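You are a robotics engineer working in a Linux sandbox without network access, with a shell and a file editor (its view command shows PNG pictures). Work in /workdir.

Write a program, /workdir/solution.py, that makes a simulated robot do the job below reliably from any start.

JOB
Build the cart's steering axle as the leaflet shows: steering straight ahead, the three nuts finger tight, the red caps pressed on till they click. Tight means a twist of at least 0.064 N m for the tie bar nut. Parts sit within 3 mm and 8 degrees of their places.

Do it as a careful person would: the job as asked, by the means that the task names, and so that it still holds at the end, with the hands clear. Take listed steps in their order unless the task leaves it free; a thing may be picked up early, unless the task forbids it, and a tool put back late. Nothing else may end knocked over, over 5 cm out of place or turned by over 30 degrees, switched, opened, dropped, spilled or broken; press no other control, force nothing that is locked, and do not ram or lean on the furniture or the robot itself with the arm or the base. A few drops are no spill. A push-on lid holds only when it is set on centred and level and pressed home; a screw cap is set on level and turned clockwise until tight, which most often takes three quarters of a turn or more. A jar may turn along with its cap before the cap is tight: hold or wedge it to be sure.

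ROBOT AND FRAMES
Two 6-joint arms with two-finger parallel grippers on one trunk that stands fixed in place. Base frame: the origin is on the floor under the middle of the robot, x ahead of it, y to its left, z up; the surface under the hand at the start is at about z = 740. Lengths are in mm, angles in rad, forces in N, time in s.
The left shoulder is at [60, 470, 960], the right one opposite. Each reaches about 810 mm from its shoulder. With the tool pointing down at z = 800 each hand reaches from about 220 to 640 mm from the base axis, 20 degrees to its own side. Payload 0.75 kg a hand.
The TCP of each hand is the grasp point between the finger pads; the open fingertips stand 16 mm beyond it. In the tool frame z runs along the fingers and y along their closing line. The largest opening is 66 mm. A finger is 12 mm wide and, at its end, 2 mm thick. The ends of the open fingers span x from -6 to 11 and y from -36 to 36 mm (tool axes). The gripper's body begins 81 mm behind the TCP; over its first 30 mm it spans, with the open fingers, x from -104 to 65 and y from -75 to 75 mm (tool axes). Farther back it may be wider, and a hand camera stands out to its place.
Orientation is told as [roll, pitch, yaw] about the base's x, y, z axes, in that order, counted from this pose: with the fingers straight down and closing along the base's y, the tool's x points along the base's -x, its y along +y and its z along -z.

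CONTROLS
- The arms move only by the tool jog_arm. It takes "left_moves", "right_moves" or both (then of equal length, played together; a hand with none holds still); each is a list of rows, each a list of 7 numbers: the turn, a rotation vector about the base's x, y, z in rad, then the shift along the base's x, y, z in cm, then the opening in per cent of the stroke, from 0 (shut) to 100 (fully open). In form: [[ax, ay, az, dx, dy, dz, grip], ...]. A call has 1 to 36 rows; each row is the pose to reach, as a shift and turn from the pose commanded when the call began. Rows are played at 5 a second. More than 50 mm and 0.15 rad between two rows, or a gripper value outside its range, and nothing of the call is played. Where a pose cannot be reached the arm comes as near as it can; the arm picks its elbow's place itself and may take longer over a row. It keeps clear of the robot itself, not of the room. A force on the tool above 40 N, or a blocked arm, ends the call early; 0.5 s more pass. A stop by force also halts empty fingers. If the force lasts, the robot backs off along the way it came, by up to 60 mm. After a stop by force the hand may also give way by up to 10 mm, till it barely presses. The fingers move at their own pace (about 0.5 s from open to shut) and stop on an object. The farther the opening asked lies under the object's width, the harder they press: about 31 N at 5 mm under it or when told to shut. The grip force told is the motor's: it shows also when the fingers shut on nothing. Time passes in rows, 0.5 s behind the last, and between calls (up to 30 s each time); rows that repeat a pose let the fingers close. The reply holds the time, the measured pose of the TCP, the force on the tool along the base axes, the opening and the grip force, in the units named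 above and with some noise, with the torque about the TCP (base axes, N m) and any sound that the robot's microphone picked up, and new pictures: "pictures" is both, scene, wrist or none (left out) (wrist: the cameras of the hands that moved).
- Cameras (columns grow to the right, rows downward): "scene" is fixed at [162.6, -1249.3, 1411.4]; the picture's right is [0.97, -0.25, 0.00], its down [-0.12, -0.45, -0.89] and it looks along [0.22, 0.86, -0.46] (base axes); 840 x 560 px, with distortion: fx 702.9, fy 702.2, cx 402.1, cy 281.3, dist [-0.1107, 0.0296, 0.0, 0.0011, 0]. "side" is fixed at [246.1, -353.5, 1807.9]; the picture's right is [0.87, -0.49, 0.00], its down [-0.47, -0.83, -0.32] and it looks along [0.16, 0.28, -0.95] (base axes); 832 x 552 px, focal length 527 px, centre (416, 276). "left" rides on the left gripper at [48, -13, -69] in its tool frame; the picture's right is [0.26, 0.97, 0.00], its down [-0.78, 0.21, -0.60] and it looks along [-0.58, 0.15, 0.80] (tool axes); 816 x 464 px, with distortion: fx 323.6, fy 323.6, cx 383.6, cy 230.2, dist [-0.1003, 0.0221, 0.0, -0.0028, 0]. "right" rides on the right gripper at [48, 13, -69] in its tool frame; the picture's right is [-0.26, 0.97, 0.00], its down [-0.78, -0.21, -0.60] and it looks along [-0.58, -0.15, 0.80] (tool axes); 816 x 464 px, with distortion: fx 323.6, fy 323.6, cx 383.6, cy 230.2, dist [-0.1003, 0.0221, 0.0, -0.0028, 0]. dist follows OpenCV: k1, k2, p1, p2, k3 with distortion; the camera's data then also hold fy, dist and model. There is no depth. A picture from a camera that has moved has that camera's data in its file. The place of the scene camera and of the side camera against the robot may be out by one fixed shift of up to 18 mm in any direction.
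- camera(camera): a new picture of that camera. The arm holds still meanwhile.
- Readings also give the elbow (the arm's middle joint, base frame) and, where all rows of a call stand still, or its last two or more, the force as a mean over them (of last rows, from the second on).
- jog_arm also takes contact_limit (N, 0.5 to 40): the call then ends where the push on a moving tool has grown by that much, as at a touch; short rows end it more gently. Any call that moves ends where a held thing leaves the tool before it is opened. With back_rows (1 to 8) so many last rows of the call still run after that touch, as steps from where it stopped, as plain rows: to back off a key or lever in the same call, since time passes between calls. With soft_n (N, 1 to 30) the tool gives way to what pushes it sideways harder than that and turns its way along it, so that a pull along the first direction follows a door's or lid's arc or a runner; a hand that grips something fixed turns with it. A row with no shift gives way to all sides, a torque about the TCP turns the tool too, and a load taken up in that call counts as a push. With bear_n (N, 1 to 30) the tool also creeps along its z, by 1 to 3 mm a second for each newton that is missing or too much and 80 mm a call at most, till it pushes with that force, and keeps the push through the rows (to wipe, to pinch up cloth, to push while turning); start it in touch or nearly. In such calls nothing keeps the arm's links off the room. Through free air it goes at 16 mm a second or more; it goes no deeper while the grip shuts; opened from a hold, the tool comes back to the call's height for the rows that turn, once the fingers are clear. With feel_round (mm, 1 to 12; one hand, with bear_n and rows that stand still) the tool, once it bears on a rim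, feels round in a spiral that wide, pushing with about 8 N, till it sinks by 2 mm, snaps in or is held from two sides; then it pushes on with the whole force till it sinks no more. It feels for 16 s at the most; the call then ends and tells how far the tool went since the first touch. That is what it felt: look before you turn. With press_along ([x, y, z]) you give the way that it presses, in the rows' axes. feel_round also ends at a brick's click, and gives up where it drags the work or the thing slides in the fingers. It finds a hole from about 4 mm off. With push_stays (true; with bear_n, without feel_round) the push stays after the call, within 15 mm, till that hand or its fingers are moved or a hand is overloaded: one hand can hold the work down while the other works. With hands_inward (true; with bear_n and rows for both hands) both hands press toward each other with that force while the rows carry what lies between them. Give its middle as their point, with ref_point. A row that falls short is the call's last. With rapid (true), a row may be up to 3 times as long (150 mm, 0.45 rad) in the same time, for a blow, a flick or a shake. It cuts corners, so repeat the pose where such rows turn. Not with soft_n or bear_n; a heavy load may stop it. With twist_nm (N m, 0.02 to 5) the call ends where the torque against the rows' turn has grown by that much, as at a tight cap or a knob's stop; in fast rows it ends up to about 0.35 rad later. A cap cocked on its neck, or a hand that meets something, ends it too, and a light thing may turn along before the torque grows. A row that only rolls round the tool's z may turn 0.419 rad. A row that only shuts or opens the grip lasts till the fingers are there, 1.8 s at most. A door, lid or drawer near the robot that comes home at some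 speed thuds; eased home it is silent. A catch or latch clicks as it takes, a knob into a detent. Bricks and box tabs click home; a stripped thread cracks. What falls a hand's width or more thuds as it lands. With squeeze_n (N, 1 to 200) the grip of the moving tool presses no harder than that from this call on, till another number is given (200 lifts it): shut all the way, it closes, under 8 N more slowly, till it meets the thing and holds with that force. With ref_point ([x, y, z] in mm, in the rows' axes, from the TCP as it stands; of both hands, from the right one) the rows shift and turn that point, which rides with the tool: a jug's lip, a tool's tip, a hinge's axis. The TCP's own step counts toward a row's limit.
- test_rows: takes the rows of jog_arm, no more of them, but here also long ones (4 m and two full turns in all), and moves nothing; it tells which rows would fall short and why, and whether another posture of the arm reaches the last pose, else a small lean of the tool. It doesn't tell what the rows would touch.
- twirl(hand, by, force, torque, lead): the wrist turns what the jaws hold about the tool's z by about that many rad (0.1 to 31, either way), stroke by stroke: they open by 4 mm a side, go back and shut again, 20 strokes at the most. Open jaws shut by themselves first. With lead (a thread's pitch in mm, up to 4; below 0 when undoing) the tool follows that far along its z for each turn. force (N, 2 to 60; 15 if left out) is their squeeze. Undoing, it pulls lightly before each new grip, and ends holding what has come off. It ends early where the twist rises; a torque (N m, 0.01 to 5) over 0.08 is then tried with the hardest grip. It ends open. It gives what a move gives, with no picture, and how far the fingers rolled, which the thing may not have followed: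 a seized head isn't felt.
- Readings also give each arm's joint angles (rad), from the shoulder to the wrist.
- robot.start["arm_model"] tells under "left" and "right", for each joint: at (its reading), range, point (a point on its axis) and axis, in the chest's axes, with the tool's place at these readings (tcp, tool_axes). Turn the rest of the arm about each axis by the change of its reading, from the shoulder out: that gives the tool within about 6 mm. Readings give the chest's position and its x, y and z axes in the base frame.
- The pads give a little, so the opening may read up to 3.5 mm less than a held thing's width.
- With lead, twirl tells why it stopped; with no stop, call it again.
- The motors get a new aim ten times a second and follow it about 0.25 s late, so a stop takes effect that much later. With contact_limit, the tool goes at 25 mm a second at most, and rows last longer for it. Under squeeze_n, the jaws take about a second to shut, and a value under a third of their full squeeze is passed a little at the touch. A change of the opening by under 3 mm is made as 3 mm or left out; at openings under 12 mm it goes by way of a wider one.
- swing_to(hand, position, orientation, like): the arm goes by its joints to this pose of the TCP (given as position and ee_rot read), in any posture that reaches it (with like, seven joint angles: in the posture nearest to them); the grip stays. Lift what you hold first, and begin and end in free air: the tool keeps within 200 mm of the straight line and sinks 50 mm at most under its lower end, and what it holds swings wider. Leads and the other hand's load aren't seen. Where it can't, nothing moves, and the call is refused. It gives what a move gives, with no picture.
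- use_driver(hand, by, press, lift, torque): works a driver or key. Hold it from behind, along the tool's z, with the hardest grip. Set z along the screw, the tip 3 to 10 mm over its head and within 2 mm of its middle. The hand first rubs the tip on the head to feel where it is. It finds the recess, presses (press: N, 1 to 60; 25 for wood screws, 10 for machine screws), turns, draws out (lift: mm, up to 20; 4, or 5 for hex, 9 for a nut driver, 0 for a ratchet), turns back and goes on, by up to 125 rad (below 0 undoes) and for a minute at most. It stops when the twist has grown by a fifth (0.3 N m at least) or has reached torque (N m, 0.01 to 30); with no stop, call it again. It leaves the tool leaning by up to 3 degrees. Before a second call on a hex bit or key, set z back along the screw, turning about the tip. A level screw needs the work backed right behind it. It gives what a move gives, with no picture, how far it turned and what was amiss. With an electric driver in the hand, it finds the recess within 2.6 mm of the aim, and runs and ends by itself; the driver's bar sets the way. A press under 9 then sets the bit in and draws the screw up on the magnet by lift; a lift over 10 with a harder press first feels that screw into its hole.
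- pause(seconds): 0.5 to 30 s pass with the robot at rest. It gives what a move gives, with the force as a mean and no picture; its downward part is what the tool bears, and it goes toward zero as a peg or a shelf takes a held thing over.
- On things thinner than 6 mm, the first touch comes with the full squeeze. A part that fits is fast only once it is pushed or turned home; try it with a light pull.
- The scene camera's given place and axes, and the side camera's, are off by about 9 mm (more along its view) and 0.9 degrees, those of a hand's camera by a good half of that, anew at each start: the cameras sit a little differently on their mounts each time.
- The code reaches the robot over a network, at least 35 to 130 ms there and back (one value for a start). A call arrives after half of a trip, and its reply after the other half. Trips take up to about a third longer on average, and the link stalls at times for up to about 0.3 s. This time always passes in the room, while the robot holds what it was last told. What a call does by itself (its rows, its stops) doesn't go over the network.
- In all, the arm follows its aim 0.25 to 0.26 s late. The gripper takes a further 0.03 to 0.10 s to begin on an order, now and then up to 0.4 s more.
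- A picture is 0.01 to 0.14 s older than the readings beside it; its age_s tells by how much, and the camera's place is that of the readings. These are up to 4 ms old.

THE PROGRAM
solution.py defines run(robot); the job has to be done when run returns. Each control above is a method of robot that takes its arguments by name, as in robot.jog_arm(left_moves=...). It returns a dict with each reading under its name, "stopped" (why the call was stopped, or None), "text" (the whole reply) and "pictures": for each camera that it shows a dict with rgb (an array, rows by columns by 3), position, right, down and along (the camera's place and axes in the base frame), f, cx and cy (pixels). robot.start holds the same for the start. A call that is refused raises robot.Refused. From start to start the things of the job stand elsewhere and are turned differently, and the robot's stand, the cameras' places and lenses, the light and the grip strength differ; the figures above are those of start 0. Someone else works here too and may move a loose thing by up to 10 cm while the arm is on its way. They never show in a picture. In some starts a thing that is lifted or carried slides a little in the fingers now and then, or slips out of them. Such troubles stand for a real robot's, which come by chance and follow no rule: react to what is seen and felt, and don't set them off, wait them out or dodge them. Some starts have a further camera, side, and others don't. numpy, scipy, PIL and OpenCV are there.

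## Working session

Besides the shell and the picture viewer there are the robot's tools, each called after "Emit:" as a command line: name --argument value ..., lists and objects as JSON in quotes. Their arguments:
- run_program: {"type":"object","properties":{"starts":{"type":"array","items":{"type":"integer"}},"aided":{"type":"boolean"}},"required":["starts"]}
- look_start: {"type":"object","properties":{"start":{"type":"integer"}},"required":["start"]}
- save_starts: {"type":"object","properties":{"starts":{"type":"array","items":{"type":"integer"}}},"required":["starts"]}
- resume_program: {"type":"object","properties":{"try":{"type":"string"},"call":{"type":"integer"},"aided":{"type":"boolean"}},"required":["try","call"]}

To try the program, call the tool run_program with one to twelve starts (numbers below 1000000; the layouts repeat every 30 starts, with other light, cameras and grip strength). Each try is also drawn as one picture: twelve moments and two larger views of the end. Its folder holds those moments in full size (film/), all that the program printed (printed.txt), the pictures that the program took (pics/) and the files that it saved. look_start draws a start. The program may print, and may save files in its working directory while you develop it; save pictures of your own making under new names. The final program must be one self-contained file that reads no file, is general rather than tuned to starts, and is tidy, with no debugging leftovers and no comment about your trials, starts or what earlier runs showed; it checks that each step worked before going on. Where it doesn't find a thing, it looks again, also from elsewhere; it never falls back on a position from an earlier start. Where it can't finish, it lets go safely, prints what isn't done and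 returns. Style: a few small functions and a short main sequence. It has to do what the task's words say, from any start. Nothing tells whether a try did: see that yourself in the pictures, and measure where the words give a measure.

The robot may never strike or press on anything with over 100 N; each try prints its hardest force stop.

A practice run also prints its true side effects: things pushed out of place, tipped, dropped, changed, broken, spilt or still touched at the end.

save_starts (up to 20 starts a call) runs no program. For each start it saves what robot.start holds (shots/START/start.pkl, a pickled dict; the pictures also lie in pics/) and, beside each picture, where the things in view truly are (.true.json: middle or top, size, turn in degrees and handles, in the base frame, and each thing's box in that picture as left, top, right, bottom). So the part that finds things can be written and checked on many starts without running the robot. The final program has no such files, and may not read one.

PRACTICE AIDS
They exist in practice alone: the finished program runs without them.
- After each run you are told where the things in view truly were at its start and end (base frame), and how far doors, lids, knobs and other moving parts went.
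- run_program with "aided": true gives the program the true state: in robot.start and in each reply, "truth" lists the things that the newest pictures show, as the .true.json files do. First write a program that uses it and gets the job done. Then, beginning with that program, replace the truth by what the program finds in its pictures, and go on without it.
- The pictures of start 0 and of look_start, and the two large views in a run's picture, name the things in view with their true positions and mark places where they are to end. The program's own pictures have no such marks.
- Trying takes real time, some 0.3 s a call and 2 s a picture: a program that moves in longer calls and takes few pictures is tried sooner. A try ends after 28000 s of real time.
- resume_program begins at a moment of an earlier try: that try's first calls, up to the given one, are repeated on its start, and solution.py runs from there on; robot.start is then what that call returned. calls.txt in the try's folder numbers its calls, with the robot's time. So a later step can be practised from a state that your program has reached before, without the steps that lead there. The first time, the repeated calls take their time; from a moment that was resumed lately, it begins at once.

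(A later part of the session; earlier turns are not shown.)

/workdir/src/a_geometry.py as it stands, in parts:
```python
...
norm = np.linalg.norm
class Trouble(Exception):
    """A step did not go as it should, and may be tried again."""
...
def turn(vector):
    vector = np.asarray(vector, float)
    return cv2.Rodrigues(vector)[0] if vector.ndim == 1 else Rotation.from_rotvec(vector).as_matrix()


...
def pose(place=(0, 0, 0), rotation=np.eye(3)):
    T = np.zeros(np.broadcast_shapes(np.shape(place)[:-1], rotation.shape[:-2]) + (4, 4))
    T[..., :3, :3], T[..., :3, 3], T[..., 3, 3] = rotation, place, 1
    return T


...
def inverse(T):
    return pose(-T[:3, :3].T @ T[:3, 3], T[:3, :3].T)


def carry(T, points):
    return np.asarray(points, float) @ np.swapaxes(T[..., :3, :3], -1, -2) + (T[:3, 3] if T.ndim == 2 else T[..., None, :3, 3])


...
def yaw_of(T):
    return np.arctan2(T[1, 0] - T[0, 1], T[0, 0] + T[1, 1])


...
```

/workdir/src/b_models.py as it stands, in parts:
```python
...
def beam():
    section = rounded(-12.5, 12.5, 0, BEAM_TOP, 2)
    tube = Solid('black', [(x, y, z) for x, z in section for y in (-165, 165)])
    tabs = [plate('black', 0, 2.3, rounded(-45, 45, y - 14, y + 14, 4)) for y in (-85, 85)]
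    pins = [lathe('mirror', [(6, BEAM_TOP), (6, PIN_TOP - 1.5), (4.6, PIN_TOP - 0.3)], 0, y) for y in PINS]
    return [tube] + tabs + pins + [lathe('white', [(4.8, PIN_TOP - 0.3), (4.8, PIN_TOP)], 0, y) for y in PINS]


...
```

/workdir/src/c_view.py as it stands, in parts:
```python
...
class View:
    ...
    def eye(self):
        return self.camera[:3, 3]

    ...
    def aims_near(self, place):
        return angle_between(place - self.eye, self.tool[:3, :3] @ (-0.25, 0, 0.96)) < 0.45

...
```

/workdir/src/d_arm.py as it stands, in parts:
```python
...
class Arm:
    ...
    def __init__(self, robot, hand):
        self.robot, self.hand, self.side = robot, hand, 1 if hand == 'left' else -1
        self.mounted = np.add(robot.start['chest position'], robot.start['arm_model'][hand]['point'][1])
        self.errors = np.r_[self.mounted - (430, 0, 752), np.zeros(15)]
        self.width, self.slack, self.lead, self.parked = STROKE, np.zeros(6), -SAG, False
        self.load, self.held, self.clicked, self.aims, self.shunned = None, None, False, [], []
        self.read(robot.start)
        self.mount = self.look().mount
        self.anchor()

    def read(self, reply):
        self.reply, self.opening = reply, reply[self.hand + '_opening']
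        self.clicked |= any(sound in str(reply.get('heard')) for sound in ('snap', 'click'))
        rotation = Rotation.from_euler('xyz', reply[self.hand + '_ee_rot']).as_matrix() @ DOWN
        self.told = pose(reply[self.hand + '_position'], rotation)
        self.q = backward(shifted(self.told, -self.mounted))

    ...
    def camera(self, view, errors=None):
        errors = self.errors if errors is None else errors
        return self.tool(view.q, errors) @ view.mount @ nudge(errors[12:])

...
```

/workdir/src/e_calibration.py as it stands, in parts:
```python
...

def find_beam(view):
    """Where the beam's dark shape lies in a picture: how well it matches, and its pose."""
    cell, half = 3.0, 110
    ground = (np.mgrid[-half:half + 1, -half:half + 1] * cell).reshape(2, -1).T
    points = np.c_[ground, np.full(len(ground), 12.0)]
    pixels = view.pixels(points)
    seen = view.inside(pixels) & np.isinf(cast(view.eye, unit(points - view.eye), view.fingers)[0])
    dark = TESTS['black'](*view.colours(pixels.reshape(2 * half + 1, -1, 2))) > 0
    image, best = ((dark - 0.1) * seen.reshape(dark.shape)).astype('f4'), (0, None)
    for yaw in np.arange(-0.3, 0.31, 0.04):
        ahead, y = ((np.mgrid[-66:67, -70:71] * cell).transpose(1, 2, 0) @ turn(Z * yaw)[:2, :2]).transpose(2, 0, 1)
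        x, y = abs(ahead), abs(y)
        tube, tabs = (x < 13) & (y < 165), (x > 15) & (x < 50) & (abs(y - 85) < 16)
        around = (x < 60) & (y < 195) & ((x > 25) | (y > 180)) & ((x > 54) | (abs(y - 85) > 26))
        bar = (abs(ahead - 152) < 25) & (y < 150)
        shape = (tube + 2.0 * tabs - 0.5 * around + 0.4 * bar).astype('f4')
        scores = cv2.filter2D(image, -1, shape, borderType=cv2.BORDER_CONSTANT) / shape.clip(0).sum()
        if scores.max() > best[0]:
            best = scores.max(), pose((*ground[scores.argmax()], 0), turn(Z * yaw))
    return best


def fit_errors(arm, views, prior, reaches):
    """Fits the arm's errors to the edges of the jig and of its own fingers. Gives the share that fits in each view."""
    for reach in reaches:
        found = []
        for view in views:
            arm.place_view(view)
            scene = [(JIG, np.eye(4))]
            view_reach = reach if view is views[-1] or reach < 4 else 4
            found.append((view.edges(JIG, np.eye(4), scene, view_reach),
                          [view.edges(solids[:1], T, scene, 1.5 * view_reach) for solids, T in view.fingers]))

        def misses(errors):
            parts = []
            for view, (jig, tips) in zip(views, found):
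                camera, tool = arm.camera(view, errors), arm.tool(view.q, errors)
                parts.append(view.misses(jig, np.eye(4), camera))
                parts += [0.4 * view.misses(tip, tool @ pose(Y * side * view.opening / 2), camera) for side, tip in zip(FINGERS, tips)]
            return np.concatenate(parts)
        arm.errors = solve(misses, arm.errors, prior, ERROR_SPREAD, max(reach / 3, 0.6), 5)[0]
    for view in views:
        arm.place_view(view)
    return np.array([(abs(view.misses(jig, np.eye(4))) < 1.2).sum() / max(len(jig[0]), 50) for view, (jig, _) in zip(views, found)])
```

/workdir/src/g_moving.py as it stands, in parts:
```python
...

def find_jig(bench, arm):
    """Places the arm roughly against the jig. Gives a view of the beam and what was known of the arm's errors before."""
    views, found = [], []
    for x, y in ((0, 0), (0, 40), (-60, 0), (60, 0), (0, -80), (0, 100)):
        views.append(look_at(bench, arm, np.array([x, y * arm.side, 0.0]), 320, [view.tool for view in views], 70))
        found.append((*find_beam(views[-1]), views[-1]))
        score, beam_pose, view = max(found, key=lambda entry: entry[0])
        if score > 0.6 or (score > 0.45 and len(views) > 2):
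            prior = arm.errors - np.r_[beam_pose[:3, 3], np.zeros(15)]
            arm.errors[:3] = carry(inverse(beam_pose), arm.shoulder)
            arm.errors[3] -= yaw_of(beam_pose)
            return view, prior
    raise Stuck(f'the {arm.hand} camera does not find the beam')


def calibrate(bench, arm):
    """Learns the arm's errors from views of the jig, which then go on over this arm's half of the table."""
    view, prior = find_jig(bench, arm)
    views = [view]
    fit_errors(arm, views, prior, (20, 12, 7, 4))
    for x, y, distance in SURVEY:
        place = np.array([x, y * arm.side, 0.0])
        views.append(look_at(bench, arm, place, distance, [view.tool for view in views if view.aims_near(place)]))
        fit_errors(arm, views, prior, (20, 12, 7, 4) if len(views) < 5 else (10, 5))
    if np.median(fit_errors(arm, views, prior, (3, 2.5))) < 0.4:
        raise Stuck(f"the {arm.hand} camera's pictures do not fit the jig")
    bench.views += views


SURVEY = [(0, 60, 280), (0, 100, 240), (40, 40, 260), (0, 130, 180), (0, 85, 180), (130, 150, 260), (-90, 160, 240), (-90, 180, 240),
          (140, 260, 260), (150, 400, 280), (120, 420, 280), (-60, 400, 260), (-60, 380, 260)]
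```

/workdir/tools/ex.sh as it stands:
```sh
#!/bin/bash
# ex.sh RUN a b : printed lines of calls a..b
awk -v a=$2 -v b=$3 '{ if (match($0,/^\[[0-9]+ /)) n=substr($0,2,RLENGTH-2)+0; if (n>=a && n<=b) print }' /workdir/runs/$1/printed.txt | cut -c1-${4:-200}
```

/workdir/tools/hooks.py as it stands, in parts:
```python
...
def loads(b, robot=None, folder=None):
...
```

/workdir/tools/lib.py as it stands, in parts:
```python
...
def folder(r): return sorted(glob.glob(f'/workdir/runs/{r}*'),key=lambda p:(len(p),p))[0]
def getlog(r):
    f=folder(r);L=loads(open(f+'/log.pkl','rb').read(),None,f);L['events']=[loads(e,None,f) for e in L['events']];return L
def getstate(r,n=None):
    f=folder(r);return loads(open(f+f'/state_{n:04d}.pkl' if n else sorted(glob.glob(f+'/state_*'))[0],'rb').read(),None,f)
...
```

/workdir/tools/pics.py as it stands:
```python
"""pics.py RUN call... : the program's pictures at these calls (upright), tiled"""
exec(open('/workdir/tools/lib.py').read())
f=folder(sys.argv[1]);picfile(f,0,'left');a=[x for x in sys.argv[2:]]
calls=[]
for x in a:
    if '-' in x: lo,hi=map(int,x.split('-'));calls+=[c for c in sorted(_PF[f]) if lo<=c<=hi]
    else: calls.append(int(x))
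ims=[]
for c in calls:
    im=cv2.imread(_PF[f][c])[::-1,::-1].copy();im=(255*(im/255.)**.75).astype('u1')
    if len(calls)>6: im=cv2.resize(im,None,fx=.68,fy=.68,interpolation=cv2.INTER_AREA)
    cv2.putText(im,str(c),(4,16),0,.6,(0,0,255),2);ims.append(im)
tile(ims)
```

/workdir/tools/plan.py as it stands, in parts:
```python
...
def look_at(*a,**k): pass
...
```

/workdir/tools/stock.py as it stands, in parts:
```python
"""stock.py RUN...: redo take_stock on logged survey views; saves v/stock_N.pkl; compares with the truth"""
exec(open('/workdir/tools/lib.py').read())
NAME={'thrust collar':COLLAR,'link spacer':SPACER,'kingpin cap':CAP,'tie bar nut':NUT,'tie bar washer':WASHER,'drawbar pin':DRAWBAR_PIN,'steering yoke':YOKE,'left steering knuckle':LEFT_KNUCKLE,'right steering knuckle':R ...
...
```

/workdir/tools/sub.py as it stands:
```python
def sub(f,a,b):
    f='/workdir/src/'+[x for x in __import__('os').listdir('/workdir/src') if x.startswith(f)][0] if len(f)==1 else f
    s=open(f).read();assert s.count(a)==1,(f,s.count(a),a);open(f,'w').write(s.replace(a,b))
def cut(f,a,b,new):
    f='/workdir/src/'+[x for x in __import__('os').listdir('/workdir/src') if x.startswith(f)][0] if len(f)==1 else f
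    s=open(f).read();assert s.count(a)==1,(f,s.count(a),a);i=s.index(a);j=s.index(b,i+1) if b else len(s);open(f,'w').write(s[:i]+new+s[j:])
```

```bash
cd /workdir; cat > /tmp/c3.py <<'EOF'
exec(open('/workdir/tools/lib.py').read())
say=lambda *a:None
src=open('/workdir/src/e_calibration.py').read()
src=src[src.index('def find_beam'):src.index('def fit_errors')].replace('- 0.5 * around','- 1.0 * around').replace('def find_beam','def find_beam2');exec(src)
import copy
for d in sorted(glob.glob('runs/02[789]_*'))[int(sys.argv[1])::2]:
    r=os.path.basename(d);f=folder(r);L=getlog(r);b=getstate(r)
    V=[loads(v,None,f) for v in L['views'][:45]];out=[]
    for arm in b.arms:
        true=arm.errors.copy();e0=np.r_[arm.mounted - (430, 0, 752), np.zeros(15)]
        vs=[v for v in V if v.hand==arm.hand and v.call>2][:3]
        for v in vs:
            arm.errors=e0.copy()
            if norm(arm.camera(v)-v.camera)>1e-6: continue
            v.gain=None
            s0,T0=find_beam(v);s,T=find_beam2(v)
            prior=arm.errors-np.r_[T[:3,3],np.zeros(15)];arm.errors[:3]=carry(inverse(T),arm.shoulder);arm.errors[3]-=yaw_of(T)
            sh=fit_errors(arm,[v],prior,(20,12,7,4))[0]
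            out.append(f'{arm.hand[0]} {s0:.2f}/{s:.2f} sh{sh:.2f} e{norm(arm.errors[:3]-true[:3]):.0f}')
    print(r[1:],' | '.join(out),flush=True)
EOF
(timeout 500 python3 /tmp/c3.py 0 > /tmp/c3a.txt &  timeout 500 python3 /tmp/c3.py 1 > /tmp/c3b.txt; wait); sort /tmp/c3a.txt /tmp/c3b.txt
```

```text
27_start11 r 0.62/0.66 sh0.88 e20 | l 0.51/0.54 sh0.93 e4 | l 0.47/0.51 sh0.92 e1 | l 0.59/0.63 sh0.82 e5
27_start15 r 0.60/0.65 sh0.88 e4 | l 0.45/0.39 sh0.90 e4 | l 0.41/0.46 sh0.85 e8 | l 0.51/0.54 sh0.78 e6
27_start16 r 0.51/0.54 sh0.96 e9 | r 0.48/0.51 sh0.87 e8 | r 0.52/0.54 sh0.79 e7 | l 0.50/0.52 sh0.91 e14 | l 0.50/0.53 sh0.90 e14 | l 0.55/0.59 sh0.80 e13
27_start18 r 0.60/0.64 sh0.91 e3 | l 0.40/0.43 sh0.92 e4 | l 0.57/0.61 sh0.90 e6 | l 0.61/0.64 sh0.81 e4
27_start2 r 0.52/0.55 sh0.92 e11 | r 0.39/0.43 sh0.88 e16 | r 0.61/0.66 sh0.86 e11 | l 0.37/0.36 sh0.89 e7 | l 0.45/0.49 sh0.84 e10 | l 0.52/0.55 sh0.79 e9
27_start20 r 0.58/0.61 sh0.88 e8 | r 0.45/0.48 sh0.89 e4 | r 0.61/0.66 sh0.87 e8 | l 0.46/0.43 sh0.91 e5 | l 0.53/0.56 sh0.89 e4 | l 0.62/0.66 sh0.84 e7
27_start21 r 0.49/0.52 sh0.90 e24 | r 0.39/0.43 sh0.91 e21 | r 0.54/0.58 sh0.78 e23 | l 0.44/0.48 sh0.90 e2 | l 0.49/0.52 sh0.91 e2 | l 0.58/0.62 sh0.73 e2
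27_start23 r 0.42/0.45 sh0.91 e20 | r 0.57/0.60 sh0.82 e15 | r 0.60/0.64 sh0.89 e20 | l 0.42/0.44 sh0.97 e8 | l 0.41/0.44 sh0.84 e2 | l 0.54/0.59 sh0.90 e6
27_start24 r 0.56/0.58 sh0.87 e6 | r 0.44/0.44 sh0.38 e155 | r 0.54/0.58 sh0.75 e7 | l 0.45/0.48 sh0.88 e15 | l 0.47/0.48 sh0.92 e16 | l 0.57/0.60 sh0.72 e14
27_start29 r 0.62/0.66 sh0.85 e8 | l 0.41/0.44 sh0.92 e4 | l 0.52/0.56 sh0.89 e9 | l 0.61/0.65 sh0.81 e4
27_start3 r 0.62/0.66 sh0.81 e13 | l 0.39/0.42 sh0.89 e15 | l 0.56/0.60 sh0.86 e11 | l 0.60/0.64 sh0.79 e15
27_start9 r 0.53/0.58 sh0.83 e3 | r 0.43/0.46 sh0.78 e2 | r 0.46/0.50 sh0.80 e6 | l 0.39/0.42 sh0.94 e9 | l 0.38/0.42 sh0.88 e7 | l 0.55/0.59 sh0.82 e8
28_start30 r 0.64/0.69 sh0.89 e22 | l 0.44/0.38 sh0.08 e332 | l 0.47/0.51 sh0.86 e3 | l 0.44/0.47 sh0.74 e6
28_start33 r 0.61/0.65 sh0.86 e15 | l 0.47/0.43 sh0.89 e15 | l 0.56/0.60 sh0.85 e14 | l 0.58/0.62 sh0.80 e16
28_start36 r 0.58/0.61 sh0.91 e8 | r 0.38/0.41 sh0.88 e4 | r 0.63/0.68 sh0.80 e11 | l 0.47/0.42 sh0.88 e7 | l 0.55/0.59 sh0.88 e12 | l 0.60/0.63 sh0.79 e10
28_start38 r 0.55/0.59 sh0.91 e12 | r 0.39/0.43 sh0.89 e13 | r 0.62/0.67 sh0.86 e12 | l 0.46/0.41 sh0.94 e14 | l 0.44/0.49 sh0.83 e13 | l 0.56/0.59 sh0.81 e13
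28_start40 r 0.63/0.67 sh0.89 e5 | l 0.40/0.42 sh0.90 e23 | l 0.47/0.51 sh0.90 e24 | l 0.53/0.55 sh0.80 e21
28_start42 r 0.57/0.61 sh0.92 e2 | r 0.52/0.56 sh0.85 e1 | r 0.60/0.64 sh0.84 e4 | l 0.49/0.51 sh0.93 e14 | l 0.50/0.53 sh0.90 e8 | l 0.59/0.64 sh0.85 e9
28_start44 r 0.65/0.70 sh0.88 e6 | l 0.44/0.46 sh0.92 e6 | l 0.54/0.59 sh0.84 e8 | l 0.65/0.69 sh0.81 e8
28_start47 r 0.61/0.65 sh0.89 e2 | l 0.38/0.41 sh0.83 e5 | l 0.51/0.56 sh0.78 e5 | l 0.54/0.56 sh0.76 e6
28_start49 r 0.49/0.53 sh0.93 e3 | r 0.36/0.39 sh0.87 e5 | r 0.56/0.61 sh0.88 e3 | l 0.38/0.36 sh0.89 e26 | l 0.37/0.41 sh0.82 e30 | l 0.52/0.55 sh0.79 e23
28_start55 r 0.60/0.65 sh0.83 e9 | l 0.40/0.43 sh0.85 e15 | l 0.54/0.58 sh0.83 e15 | l 0.59/0.63 sh0.79 e14
28_start57 r 0.62/0.66 sh0.83 e12 | l 0.32/0.34 sh0.20 e177 | l 0.56/0.60 sh0.88 e14 | l 0.50/0.53 sh0.89 e20
28_start58 r 0.60/0.61 sh0.85 e6 | r 0.38/0.41 sh0.80 e10 | r 0.60/0.64 sh0.83 e5 | l 0.46/0.41 sh0.14 e337 | l 0.53/0.57 sh0.77 e3 | l 0.50/0.55 sh0.80 e5
29_start66 r 0.55/0.59 sh0.90 e7 | r 0.37/0.41 sh0.91 e4 | r 0.62/0.66 sh0.89 e6 | l 0.36/0.38 sh0.88 e9 | l 0.51/0.56 sh0.85 e11 | l 0.57/0.60 sh0.83 e7
29_start70 r 0.59/0.63 sh0.85 e6 | r 0.39/0.42 sh0.80 e7 | r 0.58/0.62 sh0.81 e8 | l 0.47/0.39 sh0.07 e325 | l 0.50/0.54 sh0.83 e33 | l 0.54/0.58 sh0.64 e26
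29_start71 r 0.49/0.52 sh0.93 e16 | r 0.58/0.61 sh0.86 e14 | r 0.65/0.69 sh0.82 e15 | l 0.54/0.57 sh0.96 e4 | l 0.49/0.53 sh0.90 e3 | l 0.61/0.65 sh0.79 e6
29_start73 r 0.53/0.56 sh0.88 e13 | r 0.42/0.44 sh0.90 e12 | r 0.58/0.63 sh0.80 e10 | l 0.49/0.52 sh0.87 e6 | l 0.59/0.62 sh0.94 e4 | l 0.61/0.64 sh0.74 e6
29_start75 r 0.53/0.57 sh0.93 e4 | r 0.37/0.34 sh0.84 e2 | r 0.44/0.47 sh0.84 e4 | l 0.45/0.35 sh0.90 e364 | l 0.37/0.42 sh0.87 e362 | l 0.43/0.46 sh0.77 e367
29_start76 r 0.55/0.58 sh0.91 e7 | r 0.48/0.51 sh0.89 e9 | r 0.57/0.61 sh0.84 e8 | l 0.50/0.53 sh0.91 e8 | l 0.46/0.49 sh0.89 e13 | l 0.55/0.59 sh0.82 e7
29_start78 r 0.55/0.59 sh0.86 e3 | r 0.41/0.37 sh0.16 e144 | r 0.55/0.59 sh0.69 e7 | l 0.40/0.42 sh0.85 e6 | l 0.53/0.57 sh0.81 e9 | l 0.59/0.63 sh0.77 e4
29_start79 r 0.64/0.69 sh0.89 e1 | l 0.47/0.41 sh0.86 e26 | l 0.54/0.58 sh0.85 e31 | l 0.50/0.52 sh0.77 e23
29_start80 r 0.56/0.60 sh0.82 e5 | r 0.42/0.46 sh0.81 e3 | r 0.58/0.63 sh0.82 e5 | l 0.38/0.40 sh0.88 e8 | l 0.53/0.58 sh0.81 e4 | l 0.58/0.61 sh0.81 e7
29_start81 r 0.56/0.60 sh0.84 e21 | r 0.36/0.38 sh0.87 e20 | r 0.53/0.57 sh0.76 e21 | l 0.48/0.52 sh0.90 e2 | l 0.56/0.60 sh0.92 e3 | l 0.58/0.60 sh0.73 e4
29_start83 r 0.45/0.48 sh0.91 e14 | r 0.57/0.60 sh0.72 e13 | r 0.60/0.63 sh0.83 e16 | l 0.42/0.44 sh0.97 e10 | l 0.44/0.47 sh0.82 e6 | l 0.58/0.62 sh0.89 e8
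29_start84 r 0.48/0.52 sh0.87 e8 | r 0.39/0.42 sh0.89 e8 | r 0.53/0.58 sh0.76 e8 | l 0.50/0.53 sh0.88 e16 | l 0.50/0.54 sh0.91 e12 | l 0.55/0.60 sh0.70 e13
```

```bash
cd /workdir; cat > /tmp/e3.py <<'EOF'
exec(open('/workdir/tools/sub.py').read())
sub('e','- 0.5 * around','- around')
sub('e','''    """Where the beam's dark shape lies in a picture: how well it matches, and its pose."""''','''    """The pose at which the beam's dark shape lies in a picture."""''')
sub('e',"seen.reshape(dark.shape)).astype('f4'), (0, None)","seen.reshape(dark.shape)).astype('f4'), (0, np.eye(4))")
sub('e',"""turn(Z * yaw))
    return best
""","""turn(Z * yaw))
    return best[1]
""")
cut('g','def find_jig','SURVEY = ','''def find_jig(bench, arm):
    """Places the arm against the jig by one view of the beam. Gives that view and what was known of the arm's errors before."""
    views = []
    for x, y in ((0, 0), (0, 40), (-60, 0), (60, 0), (0, -80), (0, 100)):
        arm.errors = arm.nominal.copy()
        views.append(look_at(bench, arm, np.array([x, y * arm.side, 0.0]), 320, [view.tool for view in views], 70))
        beam_pose = find_beam(views[-1])
        prior = arm.errors - np.r_[beam_pose[:3, 3], np.zeros(15)]
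        arm.errors[:4] = *carry(inverse(beam_pose), arm.shoulder), -yaw_of(beam_pose)
        if fit_errors(arm, views[-1:], prior, (20, 12, 7, 4))[0] > 0.62:
            return views[-1], prior
    arm.errors = arm.nominal.copy()
    raise Trouble(f'the {arm.hand} camera does not find the beam')


def calibrate(bench, arm):
    """Learns the arm's errors from views of the jig, which then go on over this arm's half of the table."""
    view, prior = find_jig(bench, arm)
    views = [view]
    for x, y, distance in SURVEY:
        place = np.array([x, y * arm.side, 0.0])
        views.append(look_at(bench, arm, place, distance, [view.tool for view in views if view.aims_near(place)]))
        fit_errors(arm, views, prior, (20, 12, 7, 4) if len(views) < 5 else (10, 5))
    if np.median(fit_errors(arm, views, prior, (3, 2.5))) < 0.4:
        raise Trouble(f"the {arm.hand} camera's pictures do not fit the jig")
    bench.views += views


''')
sub('d',"""        self.errors = np.r_[self.mounted - (430, 0, 752), np.zeros(15)]
""","""        self.errors = self.nominal = np.r_[self.mounted - (430, 0, 752), np.zeros(15)]
""")
EOF
python3 /tmp/e3.py; tools/ex.sh 029_start78 30 260 170 | grep -v "identify" | sed -n '1,125p'
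```

```text
[39 154s] examine spacer 0.77 [-68.06  84.56   4.99] moved [ 0.48  0.83 -0.3 ] tilt 0
[42 183s] examine nut 0.65 [  75.97 -279.73    4.37] moved [-0.03 -0.03  0.2 ] tilt 0
[44 190s] examine nut 0.58 [ -83.88 -436.04   -7.81] moved [ 0.33 -0.74  0.21] tilt 0
[44 190s] MARK thrust collar
[46 202s] examine thrust collar 0.92 [-86.3  -46.79   4.12] moved [-0.18  0.18 -0.02] tilt 0
[46 202s] plan right 0.3 True [   0.  -140.    24.7] tilt 0
[49 207s] at grasp [-0.66  1.94  1.35  0.29 -0.01 -0.01]
[51 210s] gripped [ 0.09  0.79  1.19  0.11 -0.1   0.11] 23.6 of 24.6
[52 211s] in hand 0.83 23.6 [0.6  0.87 0.1 ] [-0.07 -2.6   0.07]
[54 215s] in hand 0.82 23.6 [ 0.53  0.09 -0.92] [-0.59  1.92  0.03]
[54 215s] track beam 0.59 [ 0.17 -0.56 -0.22] 0.0
[58 219s] lined up [0. 0.] [-0.55 -0.4  53.35 -0.09  0.29  0.  ]
[59 220s] half in [ 1.71  3.54 47.87  0.66 -0.61 -0.11] [-0.4, 0.7, 7.2]
[60 221s] threading [ 1.91  3.81 46.26  0.76 -0.73 -0.27] rise 50 [-1.7, -0.2, 13.9]
[62 223s] in hand 0.29 22.9 [ 1.07 -0.11 -0.17] [ 0.09 -2.22 -0.02]
[62 223s] track beam 0.58 [ 0.   -0.51  0.3 ] 0.0
[64 226s] lined up [1.  0.5] [ 1.84  1.37 54.89  0.22 -0.08  0.03]
[65 228s] threading [ 1.3   2.63 45.45  0.28  0.    0.05] rise 50 [1.0, 1.1, 10.8]
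[66 229s] down 0 [ 2.73  3.46 42.71  0.78 -0.8  -0.41] [-3.0, -1.9, 21.6]
[67 230s] down 1 [ 2.98  3.66 42.24  0.88 -1.07 -0.11] [-4.4, -2.8, 22.9]
[68 231s] down 2 [ 3.96  4.15 41.07  0.03 -2.    0.02] [-2.8, -2.1, 22.6]
[69 232s] down 3 [ 5.13  5.67 36.99  2.24 -2.23 -0.11] [1.6, 2.4, 18.3]
[70 234s] down 3 [ 5.37  6.14 36.34  2.53 -2.29 -0.04] [-1.1, 0.1, 20.5]
[71 235s] down 4 [ 5.15  7.41 26.05  1.55  0.23  0.14] [5.4, 5.3, 3.7]
[72 236s] down 4 [ 4.9   7.15 15.51  1.64 -0.01  0.28] [7.5, 7.4, 4.1]
[73 237s] down 4 [4.61 7.56 4.74 1.64 0.03 0.13] [7.8, 7.7, 4.0]
[76 242s] track beam 0.42 [-0.06 -0.35 -0.3 ] 0.0
[76 242s] seat thrust collar -0.82 0.11 [-0.09  0.03 -0.9 ]
[77 246s] track beam 0.48 [-0.04 -0.17  0.32] 0.0
[77 246s] seat thrust collar 0.18 0.13 [ 0.12 -0.15 -3.46]
[77 246s] MARK thrust collar
[81 260s] examine thrust collar 0.92 [ 54.01 198.1    4.12] moved [0.33 0.1  0.17] tilt 0
[81 260s] plan left 2.7 True [ 0.   0.  24.7] tilt 15
[84 265s] at grasp [-0.01 -0.25  1.07  0.19  0.19 -0.05]
[85 266s] gripped [ 1.19 -0.41  1.    0.24 -0.26  0.01] 23.7 of 24.6
[86 268s] in hand 0.69 23.7 [ 0.88  0.67 -0.  ] [ 0.01 -2.1  -0.02]
[88 273s] in hand 0.63 23.7 [ 1.12 -0.81  0.08] [-0.08 -2.02 -0.07]
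[88 273s] track beam 0.42 [-0.49 -0.19  0.8 ] 0.0
[91 276s] lined up [0. 0.] [ 0.47  0.27 53.32  0.78 -0.05 -0.04]
[92 277s] threading [ 1.28 -0.08 43.51 -0.51 -0.27  0.28] rise 50 [2.2, -3.6, 1.3]
[93 279s] down 0 [ 1.35 -0.25 34.26 -0.84 -0.42  0.36] [1.0, -1.6, 1.4]
[94 280s] down 0 [ 1.25 -0.36 26.33 -0.67 -0.31  0.38] [-2.9, 4.0, 1.8]
[95 281s] down 0 [ 1.36 -0.17 18.22 -0.43 -0.3   0.32] [-3.7, 5.0, 2.7]
[96 282s] down 0 [ 1.27 -0.21 12.2  -0.39 -0.19  0.42] [-3.7, 6.4, 3.7]
[97 283s] down 0 [ 1.24 -0.19  3.73 -0.59 -0.32  0.15] [-0.2, 0.9, 0.8]
[98 284s] down 0 [ 1.25 -0.23  3.42 -0.44 -0.28  0.26] [-2.6, 6.1, 0.9]
[99 285s] down 1 [ 1.24 -0.35  1.65 -0.6  -0.33  0.43] [-0.5, 2.6, 2.3]
[102 290s] track beam 0.42 [-0.41 -0.31  0.72] 0.0
[102 290s] seat thrust collar 0.22 0.78 [0.79 0.11 3.2 ]
[102 290s] MARK thrust collar
[104 301s] examine thrust collar 0.8 [-24.46 428.12  -0.42] moved [-0.93 -0.14  2.5 ] tilt 40
[104 301s] plan left 1.7 True [  0.  140.   24.7] tilt 32
[107 305s] at grasp [0.63 1.11 0.33 0.21 0.18 0.11]
[108 307s] gripped [ 1.42  0.98 -0.18  0.21 -0.01  0.23] 23.8 of 24.6
[109 309s] in hand 0.56 23.8 [-0.08 -0.18  0.38] [ 0.96  0.4  -0.14]
[111 315s] in hand 0.48 23.8 [-0.06  0.25  0.1 ] [0.25 1.84 0.  ]
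[111 315s] track beam 0.73 [-0.14 -0.51 -0.16] 0.0
[113 317s] lined up [0. 0.] [ 0.77  0.04 51.86 -0.14  0.15  0.36]
[114 318s] threading [ 1.35 -0.41 48.71 -0.12 -0.55 -0.17] rise 50 [-1.4, 3.0, 6.3]
[116 320s] in hand 0.54 23.8 [-0.3   0.27 -0.22] [ 0.17  2.1  -0.  ]
[116 320s] track beam 0.71 [ 0.16 -0.82 -0.15] 0.0
[119 323s] lined up [-1.25  0.  ] [-1.66 -0.55 53.22 -0.11 -0.14  0.13]
[120 325s] threading [-0.25 -2.75 50.67 -0.85 -0.59 -0.37] rise 50 [-2.1, 1.8, 8.6]
[122 327s] in hand 0.64 23.8 [ 0.47 -0.08 -0.3 ] [ 0.44  0.32 -0.12]
[122 327s] track beam 0.7 [-0.09 -0.73 -0.34] 0.0
[123 328s] lined up [-0.5  1.5] [-0.08  1.91 53.85  0.07  0.15  0.18]
[124 329s] threading [ 0.15  1.05 42.17 -0.25 -0.39 -0.21] rise 50 [0.8, -1.0, 1.4]
[125 330s] down 0 [ 0.18  0.61 25.73  0.16 -0.23 -0.21] [-1.9, 2.5, 2.0]
[126 332s] down 0 [ 0.32  0.99  9.42  0.01  0.   -0.32] [0.8, 0.2, 1.1]
[127 333s] down 0 [ 0.24  0.7   0.57  0.11 -0.18 -0.32] [-4.6, 4.0, 9.5]
[130 338s] track beam 0.63 [ 0.19 -0.63 -0.17] 0.0
[130 338s] seat thrust collar 0.29 0.61 [-0.15  0.24  1.08]
[130 338s] MARK yoke
[133 350s] examine yoke 0.88 [  74.4  -386.24   17.22] moved [ 0.11 -0.46  0.56] tilt 0
[133 350s] plan right 1.0 True [-0.  -0.  32.7] tilt 7
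[136 355s] at grasp [-0.36 -0.67  0.44 -0.1   0.12 -0.3 ]
[137 357s] gripped [-0.46 -0.58  0.24 -0.1   0.12 -0.3 ] 21.0 of 21.6
[138 358s] in hand 0.92 21.0 [-0.57 -0.1   0.05] [0.21 0.18 0.2 ]
[140 363s] in hand 0.92 21.0 [ 0.17 -0.13  0.09] [-0.39  0.3  -0.08]
[140 363s] track beam 0.53 [-0.13 -0.13 -0.14] 0.0
[141 364s] lined up [0. 0.] [ 0.67 -0.26 45.8   0.09 -0.16 -0.41]
[142 365s] threading [ 1.03  1.14 40.78  0.45 -0.36  0.02] rise 42 [-3.0, -2.9, 6.0]
[144 367s] in hand 0.91 21.0 [-0.4  -0.14 -0.03] [ 0.35 -0.33  0.16]
[144 367s] track beam 0.51 [ 0.16 -0.22 -0.09] 0.0
[148 372s] lined up [-1.25 -0.25] [-2.1   0.81 46.29  0.26  0.22 -0.14]
[149 373s] threading [-0.35  1.19 41.    0.48 -0.26 -0.26] rise 42 [0.5, 0.7, -1.9]
[151 375s] in hand 0.89 21.0 [0.28 0.21 0.06] [ 0.01 -0.13  0.03]
[151 375s] track beam 0.5 [ 0.09 -0.17 -0.17] 0.0
[155 379s] lined up [-0.75 -1.5 ] [-0.99 -1.71 44.18 -0.1  -0.02 -0.01]
[156 380s] half in [-0.65  0.05 38.83  0.29 -0.04 -0.13] [-0.1, 0.0, 0.2]
[157 381s] threading [-0.73 -0.16 32.42 -0.01 -0.04  0.09] rise 42 [-0.5, -1.4, -2.1]
[158 383s] down 0 [-0.62 -0.12 20.59 -0.21  0.12  0.08] [-1.4, -1.9, 0.3]
[159 384s] down 0 [-0.5  -0.36  7.17 -0.14  0.21  0.51] [-1.7, -2.9, -0.6]
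[160 385s] down 0 [-0.3  -0.34  0.43 -0.16  0.13  0.4 ] [-2.2, -2.5, -1.1]
[163 390s] track yoke 0.6 [ 0.2   0.2  -0.08] 0.2
[163 390s] seat yoke 0.67 0.76 [-0.11  0.03 -0.06]
[163 390s] MARK right knuckle
[166 400s] examine right knuckle -0.01 [  72.37 -482.41    4.1 ] moved [-2.23 -0.35 -0.33] tilt 0
Trying again, as the right knuckle is not where it was seen.
[166 400s] MARK right knuckle
[168 407s] seek right knuckle [  75. -482.    0.]
[171 418s] examine right knuckle 0.76 [ 148.35 -530.8     3.93] moved [ 0.17 -3.34 -0.19] tilt 0
[171 418s] plan right 1.5 True [  -0.  -140.    32.7] tilt 7
[174 422s] at grasp [ 0.88 -0.12  1.26  0.16 -0.13  0.08]
[175 424s] gripped [ 0.33 -0.24  0.72  0.04 -0.07  0.17] 21.1 of 21.6
[176 426s] in hand 0.25 21.1 [-0.5   1.16 -0.  ] [-0.05 -6.76 -0.18]
[178 430s] in hand 0.3 21.1 [ 0.01 -0.75  0.04] [-0.07 -1.39  1.35]
[178 430s] track beam 0.53 [-0.46  0.14  0.5 ] 0.0
[182 434s] lined up [0. 0.] [ 0.97 -0.78 44.68 -0.2   0.06  0.  ]
[183 435s] threading [ 0.22 -0.38 37.17 -0.11 -0.29 -0.15] rise 42 [0.8, 0.1, -0.1]
[184 436s] down 0 [ 1.12 -1.94 26.14 -0.29 -0.13 -0.46] [0.7, -0.4, 4.9]
[185 438s] down 0 [ 1.13 -1.55 14.1  -0.19 -0.14 -0.18] [3.2, 0.4, 2.8]
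[186 439s] down 0 [ 1.75 -1.6  10.26 -0.25 -0.42 -0.39] [-2.6, -1.3, 17.3]
[187 440s] down 1 [ 1.91 -1.52 10.13 -0.23 -0.53 -0.43] [-4.4, -3.4, 20.8]
[188 442s] down 2 [ 2.03 -1.49 10.24 -1.02 -1.2  -0.02] [-5.1, -4.2, 19.0]
[189 443s] down 3 [ 2.25  0.04  7.8   1.24 -1.65 -0.22] [-1.9, -0.7, 19.0]
[190 444s] down 4 [ 2.13 -0.43  7.54  0.12  0.53 -0.33] [-9.1, -7.5, 18.6]
[191 445s] down 5 [ 2.33 -0.64  7.11 -1.36 -0.86 -0.21] [-5.4, -4.4, 20.6]
Trying again, as the right knuckle sticks on its pin.
[200 457s] set down [-1.56 -0.91 -2.01 -0.24  0.44  0.06]
[203 461s] examine right knuckle 0.53 [  75.19 -241.15   15.97] moved [ 1.46 -0.43  0.6 ] tilt 0
[203 461s] MARK right knuckle
[205 472s] examine right knuckle 0.65 [  72.64 -241.3    16.05] moved [-2.55 -0.15  0.09] tilt 0
[205 472s] plan right 1.7 True [  -0.  -140.    32.7] tilt 0
[208 477s] at grasp [ 0.64  0.19  0.39  0.05 -0.12 -0.11]
```

```bash
cd /workdir; cat > /tmp/s1.py <<'EOF'
import re,glob,collections,numpy as np
np.set_printoptions(precision=1,suppress=True,linewidth=200)
num=lambda s:[float(x) for x in re.findall(r'-?\d+\.?\d*(?:e-?\d+)?',s)]
rows=[];seats=collections.defaultdict(list)
for f in sorted(glob.glob('runs/02[6789]_*/printed.txt')):
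    r=f.split('/')[1];kind=None;cur=None;L=open(f).read().split('\n')
    for i,l in enumerate(L):
        m=re.match(r'\[(\d+) \d+s\] (.*)',l)
        if not m:
            if 'sticks' in l and cur: cur['out']='STICK'
            if 'not in its seat' in l and cur: cur['out']='NOTSEAT'
            continue
        c,t=int(m.group(1)),m.group(2)
        if t.startswith('MARK'): kind=t[5:];cur=None
        if t.startswith('threading'): v=num(t);th=(v[6]-v[2],np.hypot(v[0],v[1]),v[9],c);cur=None
        if t.startswith('down '):
            v=num(t)
            if cur is None: cur=dict(r=r,kind=kind,th=th,down=[],out='ok',seat=[]);rows.append(cur)
            cur['down'].append((v[0],np.hypot(v[1],v[2]),v[3],v[9]))
        if t.startswith('seat ') and not t.startswith('seat nut'):
            v=num(t)
            if cur: cur['seat'].append(v[:2]+v[4:5])
for k in sorted({x['kind'] for x in rows}):
    R=[x for x in rows if x['kind']==k]
    print(k,len(R),'lateral max pct',np.percentile([max(d[1] for d in x['down']) for x in R],[50,90,98]),'force at start',np.percentile([x['th'][2] for x in R],[50,90,98]),'first seat',np.percentile([x['seat'][0][:2] for x in R if x['seat']],[2,10,50],axis=0).T.round(2).tolist())
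    for x in R:
        lat=max(d[1] for d in x['down'])
        if k!='drawbar pin' and (x['out']!='ok' or lat>5.2 or x['th'][2]>7 and k!='red cap' or len(x['seat'])>1 and k!='washer'):
            print('    ',x['r'][1:],x['th'][3],x['out'],'depth %.1f lat %.1f F %.0f'%x['th'][:3],'maxlat %.1f'%lat,'end',np.array(x['down'][-1]),x['seat'])
EOF
python3 /tmp/s1.py | cut -c1-220; python3 tools/pics.py 029_start78 62 76 77 178
```

```text
drawbar pin 29 lateral max pct [2.3 3.7 4. ] force at start [1.2 2.  2.4] first seat [[0.71, 0.74, 0.87], [0.8, 0.85, 0.92]]
left knuckle 44 lateral max pct [0.9 1.4 3.1] force at start [-0.6  0.2  1.2] first seat [[0.27, 0.56, 0.66], [0.44, 0.52, 0.6]]
     27_start9 216 ok depth 5.0 lat 1.2 F 3 maxlat 6.3 end [5.  6.  2.6 1.3] [[0.63, 0.69, -0.13]]
     29_start70 209 ok depth 6.1 lat 1.5 F 0 maxlat 1.6 end [0.  1.5 0.4 5. ] [[0.09, 0.59, -0.38], [0.72, 0.69, -0.18]]
red cap 85 lateral max pct [0.8 1.4 2.5] force at start [1.6 3.2 9.2] first seat [[0.47, 0.49, 0.85], [0.71, 0.83, 0.94]]
     27_start20 572 ok depth 6.7 lat 0.6 F -0 maxlat 0.7 end [ 0.   0.7 -0.9  2. ] [[-1.0, 0.0, 0.0], [-0.59, 0.08, 0.8], [-0.98, 0.0, 0.0], [-1.0, 0.11, 3.51]]
     29_start84 289 ok depth 5.8 lat 0.9 F 2 maxlat 0.8 end [0.  0.8 2.5 5.8] [[0.84, 0.84, 2.41], [0.85, 0.89, 2.06]]
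right knuckle 46 lateral max pct [0.9 3.  6.7] force at start [-0.5  0.2  0.7] first seat [[0.21, 0.46, 0.6], [0.4, 0.49, 0.59]]
     27_start15 176 ok depth 8.5 lat 0.6 F 0 maxlat 5.0 end [ 2.   2.   3.3 14.8] [[-0.76, 0.12, 0.72], [-0.88, 0.03, -2.54], [-0.9, 0.03, -1.18], [-0.96, 0.08, 0.3]]
     29_start78 183 STICK depth 4.8 lat 0.4 F -0 maxlat 2.5 end [ 5.   2.4  7.1 20.6] []
     29_start78 215 ok depth 6.4 lat 1.3 F 0 maxlat 22.0 end [ 3.  22.   4.9  0.7] [[0.55, 0.44, -3.61]]
spacer 122 lateral max pct [1.2 2.3 4.1] force at start [1.2 2.  3. ] first seat [[-0.16, 0.27, 0.46], [0.15, 0.34, 0.5]]
     27_start23 398 ok depth 7.5 lat 2.0 F 2 maxlat 1.2 end [0.  1.2 2.4 1.4] [[-0.32, 0.51, 1.47], [0.17, 0.41, 2.28]]
     27_start3 597 ok depth 12.6 lat 2.2 F 0 maxlat 5.1 end [ 2.   5.1  4.2 11.9] [[-0.9, 0.08, 0.81], [0.79, 0.57, 3.05]]
     27_start3 685 ok depth 7.2 lat 0.9 F 1 maxlat 1.0 end [ 0.   0.8 -1.9  1.4] [[-0.86, 0.0, 0.0], [0.12, 0.17, -0.42]]
     28_start30 433 ok depth 6.7 lat 1.5 F -0 maxlat 1.2 end [0.  0.9 0.5 4.4] [[0.06, 0.38, 1.35], [-0.65, 0.44, 4.54], [0.49, 0.73, 1.27]]
thrust collar 137 lateral max pct [0.8 1.4 2.2] force at start [ 1.4  2.4 10.1] first seat [[0.03, 0.16, 0.38], [0.54, 0.57, 0.74]]
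     26_start16 67 ok depth 8.2 lat 0.4 F 1 maxlat 0.6 end [0.  0.6 0.3 6.4] [[0.05, 0.57, 0.48], [0.51, 0.48, -0.12]]
     26_start3 352 STICK depth 4.6 lat 2.3 F 1 maxlat 2.5 end [ 5.   2.4 40.2 17.4] []
     27_start18 68 ok depth 8.0 lat 0.7 F 2 maxlat 0.4 end [0.  0.3 0.2 1.7] [[0.1, 0.6, 1.43], [0.34, 0.65, -1.94]]
     28_start30 128 ok depth 8.8 lat 0.9 F 8 maxlat 1.2 end [0.  1.  0.  1.4] [[0.15, 0.75, 0.77]]
     28_start42 97 ok depth 4.3 lat 2.5 F 2 maxlat 1.1 end [0.  1.1 2.2 6.9] [[0.02, 0.67, 0.49], [0.52, 0.58, 2.19]]
     28_start44 66 ok depth 7.2 lat 0.2 F 10 maxlat 0.4 end [0.  0.4 1.3 4.9] [[0.35, 0.72, 0.6]]
     28_start44 92 ok depth 13.6 lat 1.4 F 0 maxlat 1.4 end [ 0.   1.1 -1.   5.4] [[-0.03, 0.56, 1.49], [0.28, 0.65, -1.95]]
     29_start71 104 ok depth 9.2 lat 0.3 F 2 maxlat 0.6 end [ 0.   0.6 -0.3  5.4] [[0.03, 0.55, 2.41], [0.16, 0.71, 0.43]]
     29_start71 123 ok depth 8.8 lat 0.9 F 1 maxlat 0.6 end [ 0.   0.5 -0.5 11.8] [[0.04, 0.71, 1.53], [0.45, 0.69, 1.07]]
     29_start73 76 STICK depth 4.4 lat 0.5 F 7 maxlat 1.1 end [ 5.   1.1 44.4 22.1] []
     29_start73 106 STICK depth 4.8 lat 0.9 F 14 maxlat 1.7 end [ 5.   1.7 41.9 22.5] []
     29_start78 65 ok depth 4.5 lat 2.9 F 11 maxlat 9.0 end [4.  8.9 4.7 4. ] [[-0.82, 0.11, -0.9], [0.18, 0.13, -3.46]]
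     29_start79 54 ok depth 4.9 lat 0.5 F 14 maxlat 2.3 end [0.  2.2 1.2 3.2] [[0.38, 0.62, -0.25]]
tie bar 31 lateral max pct [1.7 5.7 9.5] force at start [-0.5  0.2  1. ] first seat [[0.37, 0.38, 0.44], [0.45, 0.54, 0.67]]
     26_start16 478 STICK depth 5.2 lat 0.7 F 2 maxlat 9.0 end [ 5.   9.   5.5 11.3] []
     26_start26 501 ok depth 4.7 lat 2.2 F -0 maxlat 7.1 end [3.  5.8 3.  8.3] [[0.5, 0.68, 6.03]]
     26_start4 549 ok depth 5.9 lat 0.8 F -0 maxlat 10.3 end [5.  7.5 1.3 7.7] [[0.52, 0.68, 2.78]]
     27_start23 475 ok depth 9.0 lat 1.5 F -0 maxlat 5.7 end [ 2.   5.7  4.7 10.7] [[0.46, 0.81, 1.79]]
washer 28 lateral max pct [1.  1.8 3.1] force at start [1.4 1.9 4.9] first seat [[-0.01, 0.33, 0.8], [0.3, 0.54, 0.69]]
yoke 47 lateral max pct [0.8 2.  5.4] force at start [-1.7  0.6  9.9] first seat [[0.52, 0.61, 0.76], [0.7, 0.71, 0.77]]
     27_start23 136 STICK depth 4.5 lat 3.5 F 2 maxlat 5.3 end [ 5.   4.9 35.5 14.6] [[0.63, 0.73, 0.05]]
     28_start33 142 ok depth 5.9 lat 3.6 F 10 maxlat 6.8 end [ 2.   4.7 -3.9  0.8] [[0.76, 0.77, 0.26]]
     28_start55 116 STICK depth 5.6 lat 1.2 F 2 maxlat 1.8 end [ 5.   1.7  5.9 10.1] []
     29_start76 184 STICK depth 7.4 lat 0.8 F 5 maxlat 3.4 end [ 5.   3.2 30.4 10.4] []
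     29_start76 222 STICK depth 6.0 lat 2.4 F 10 maxlat 4.4 end [ 5.   4.1 32.4 17.1] []
```

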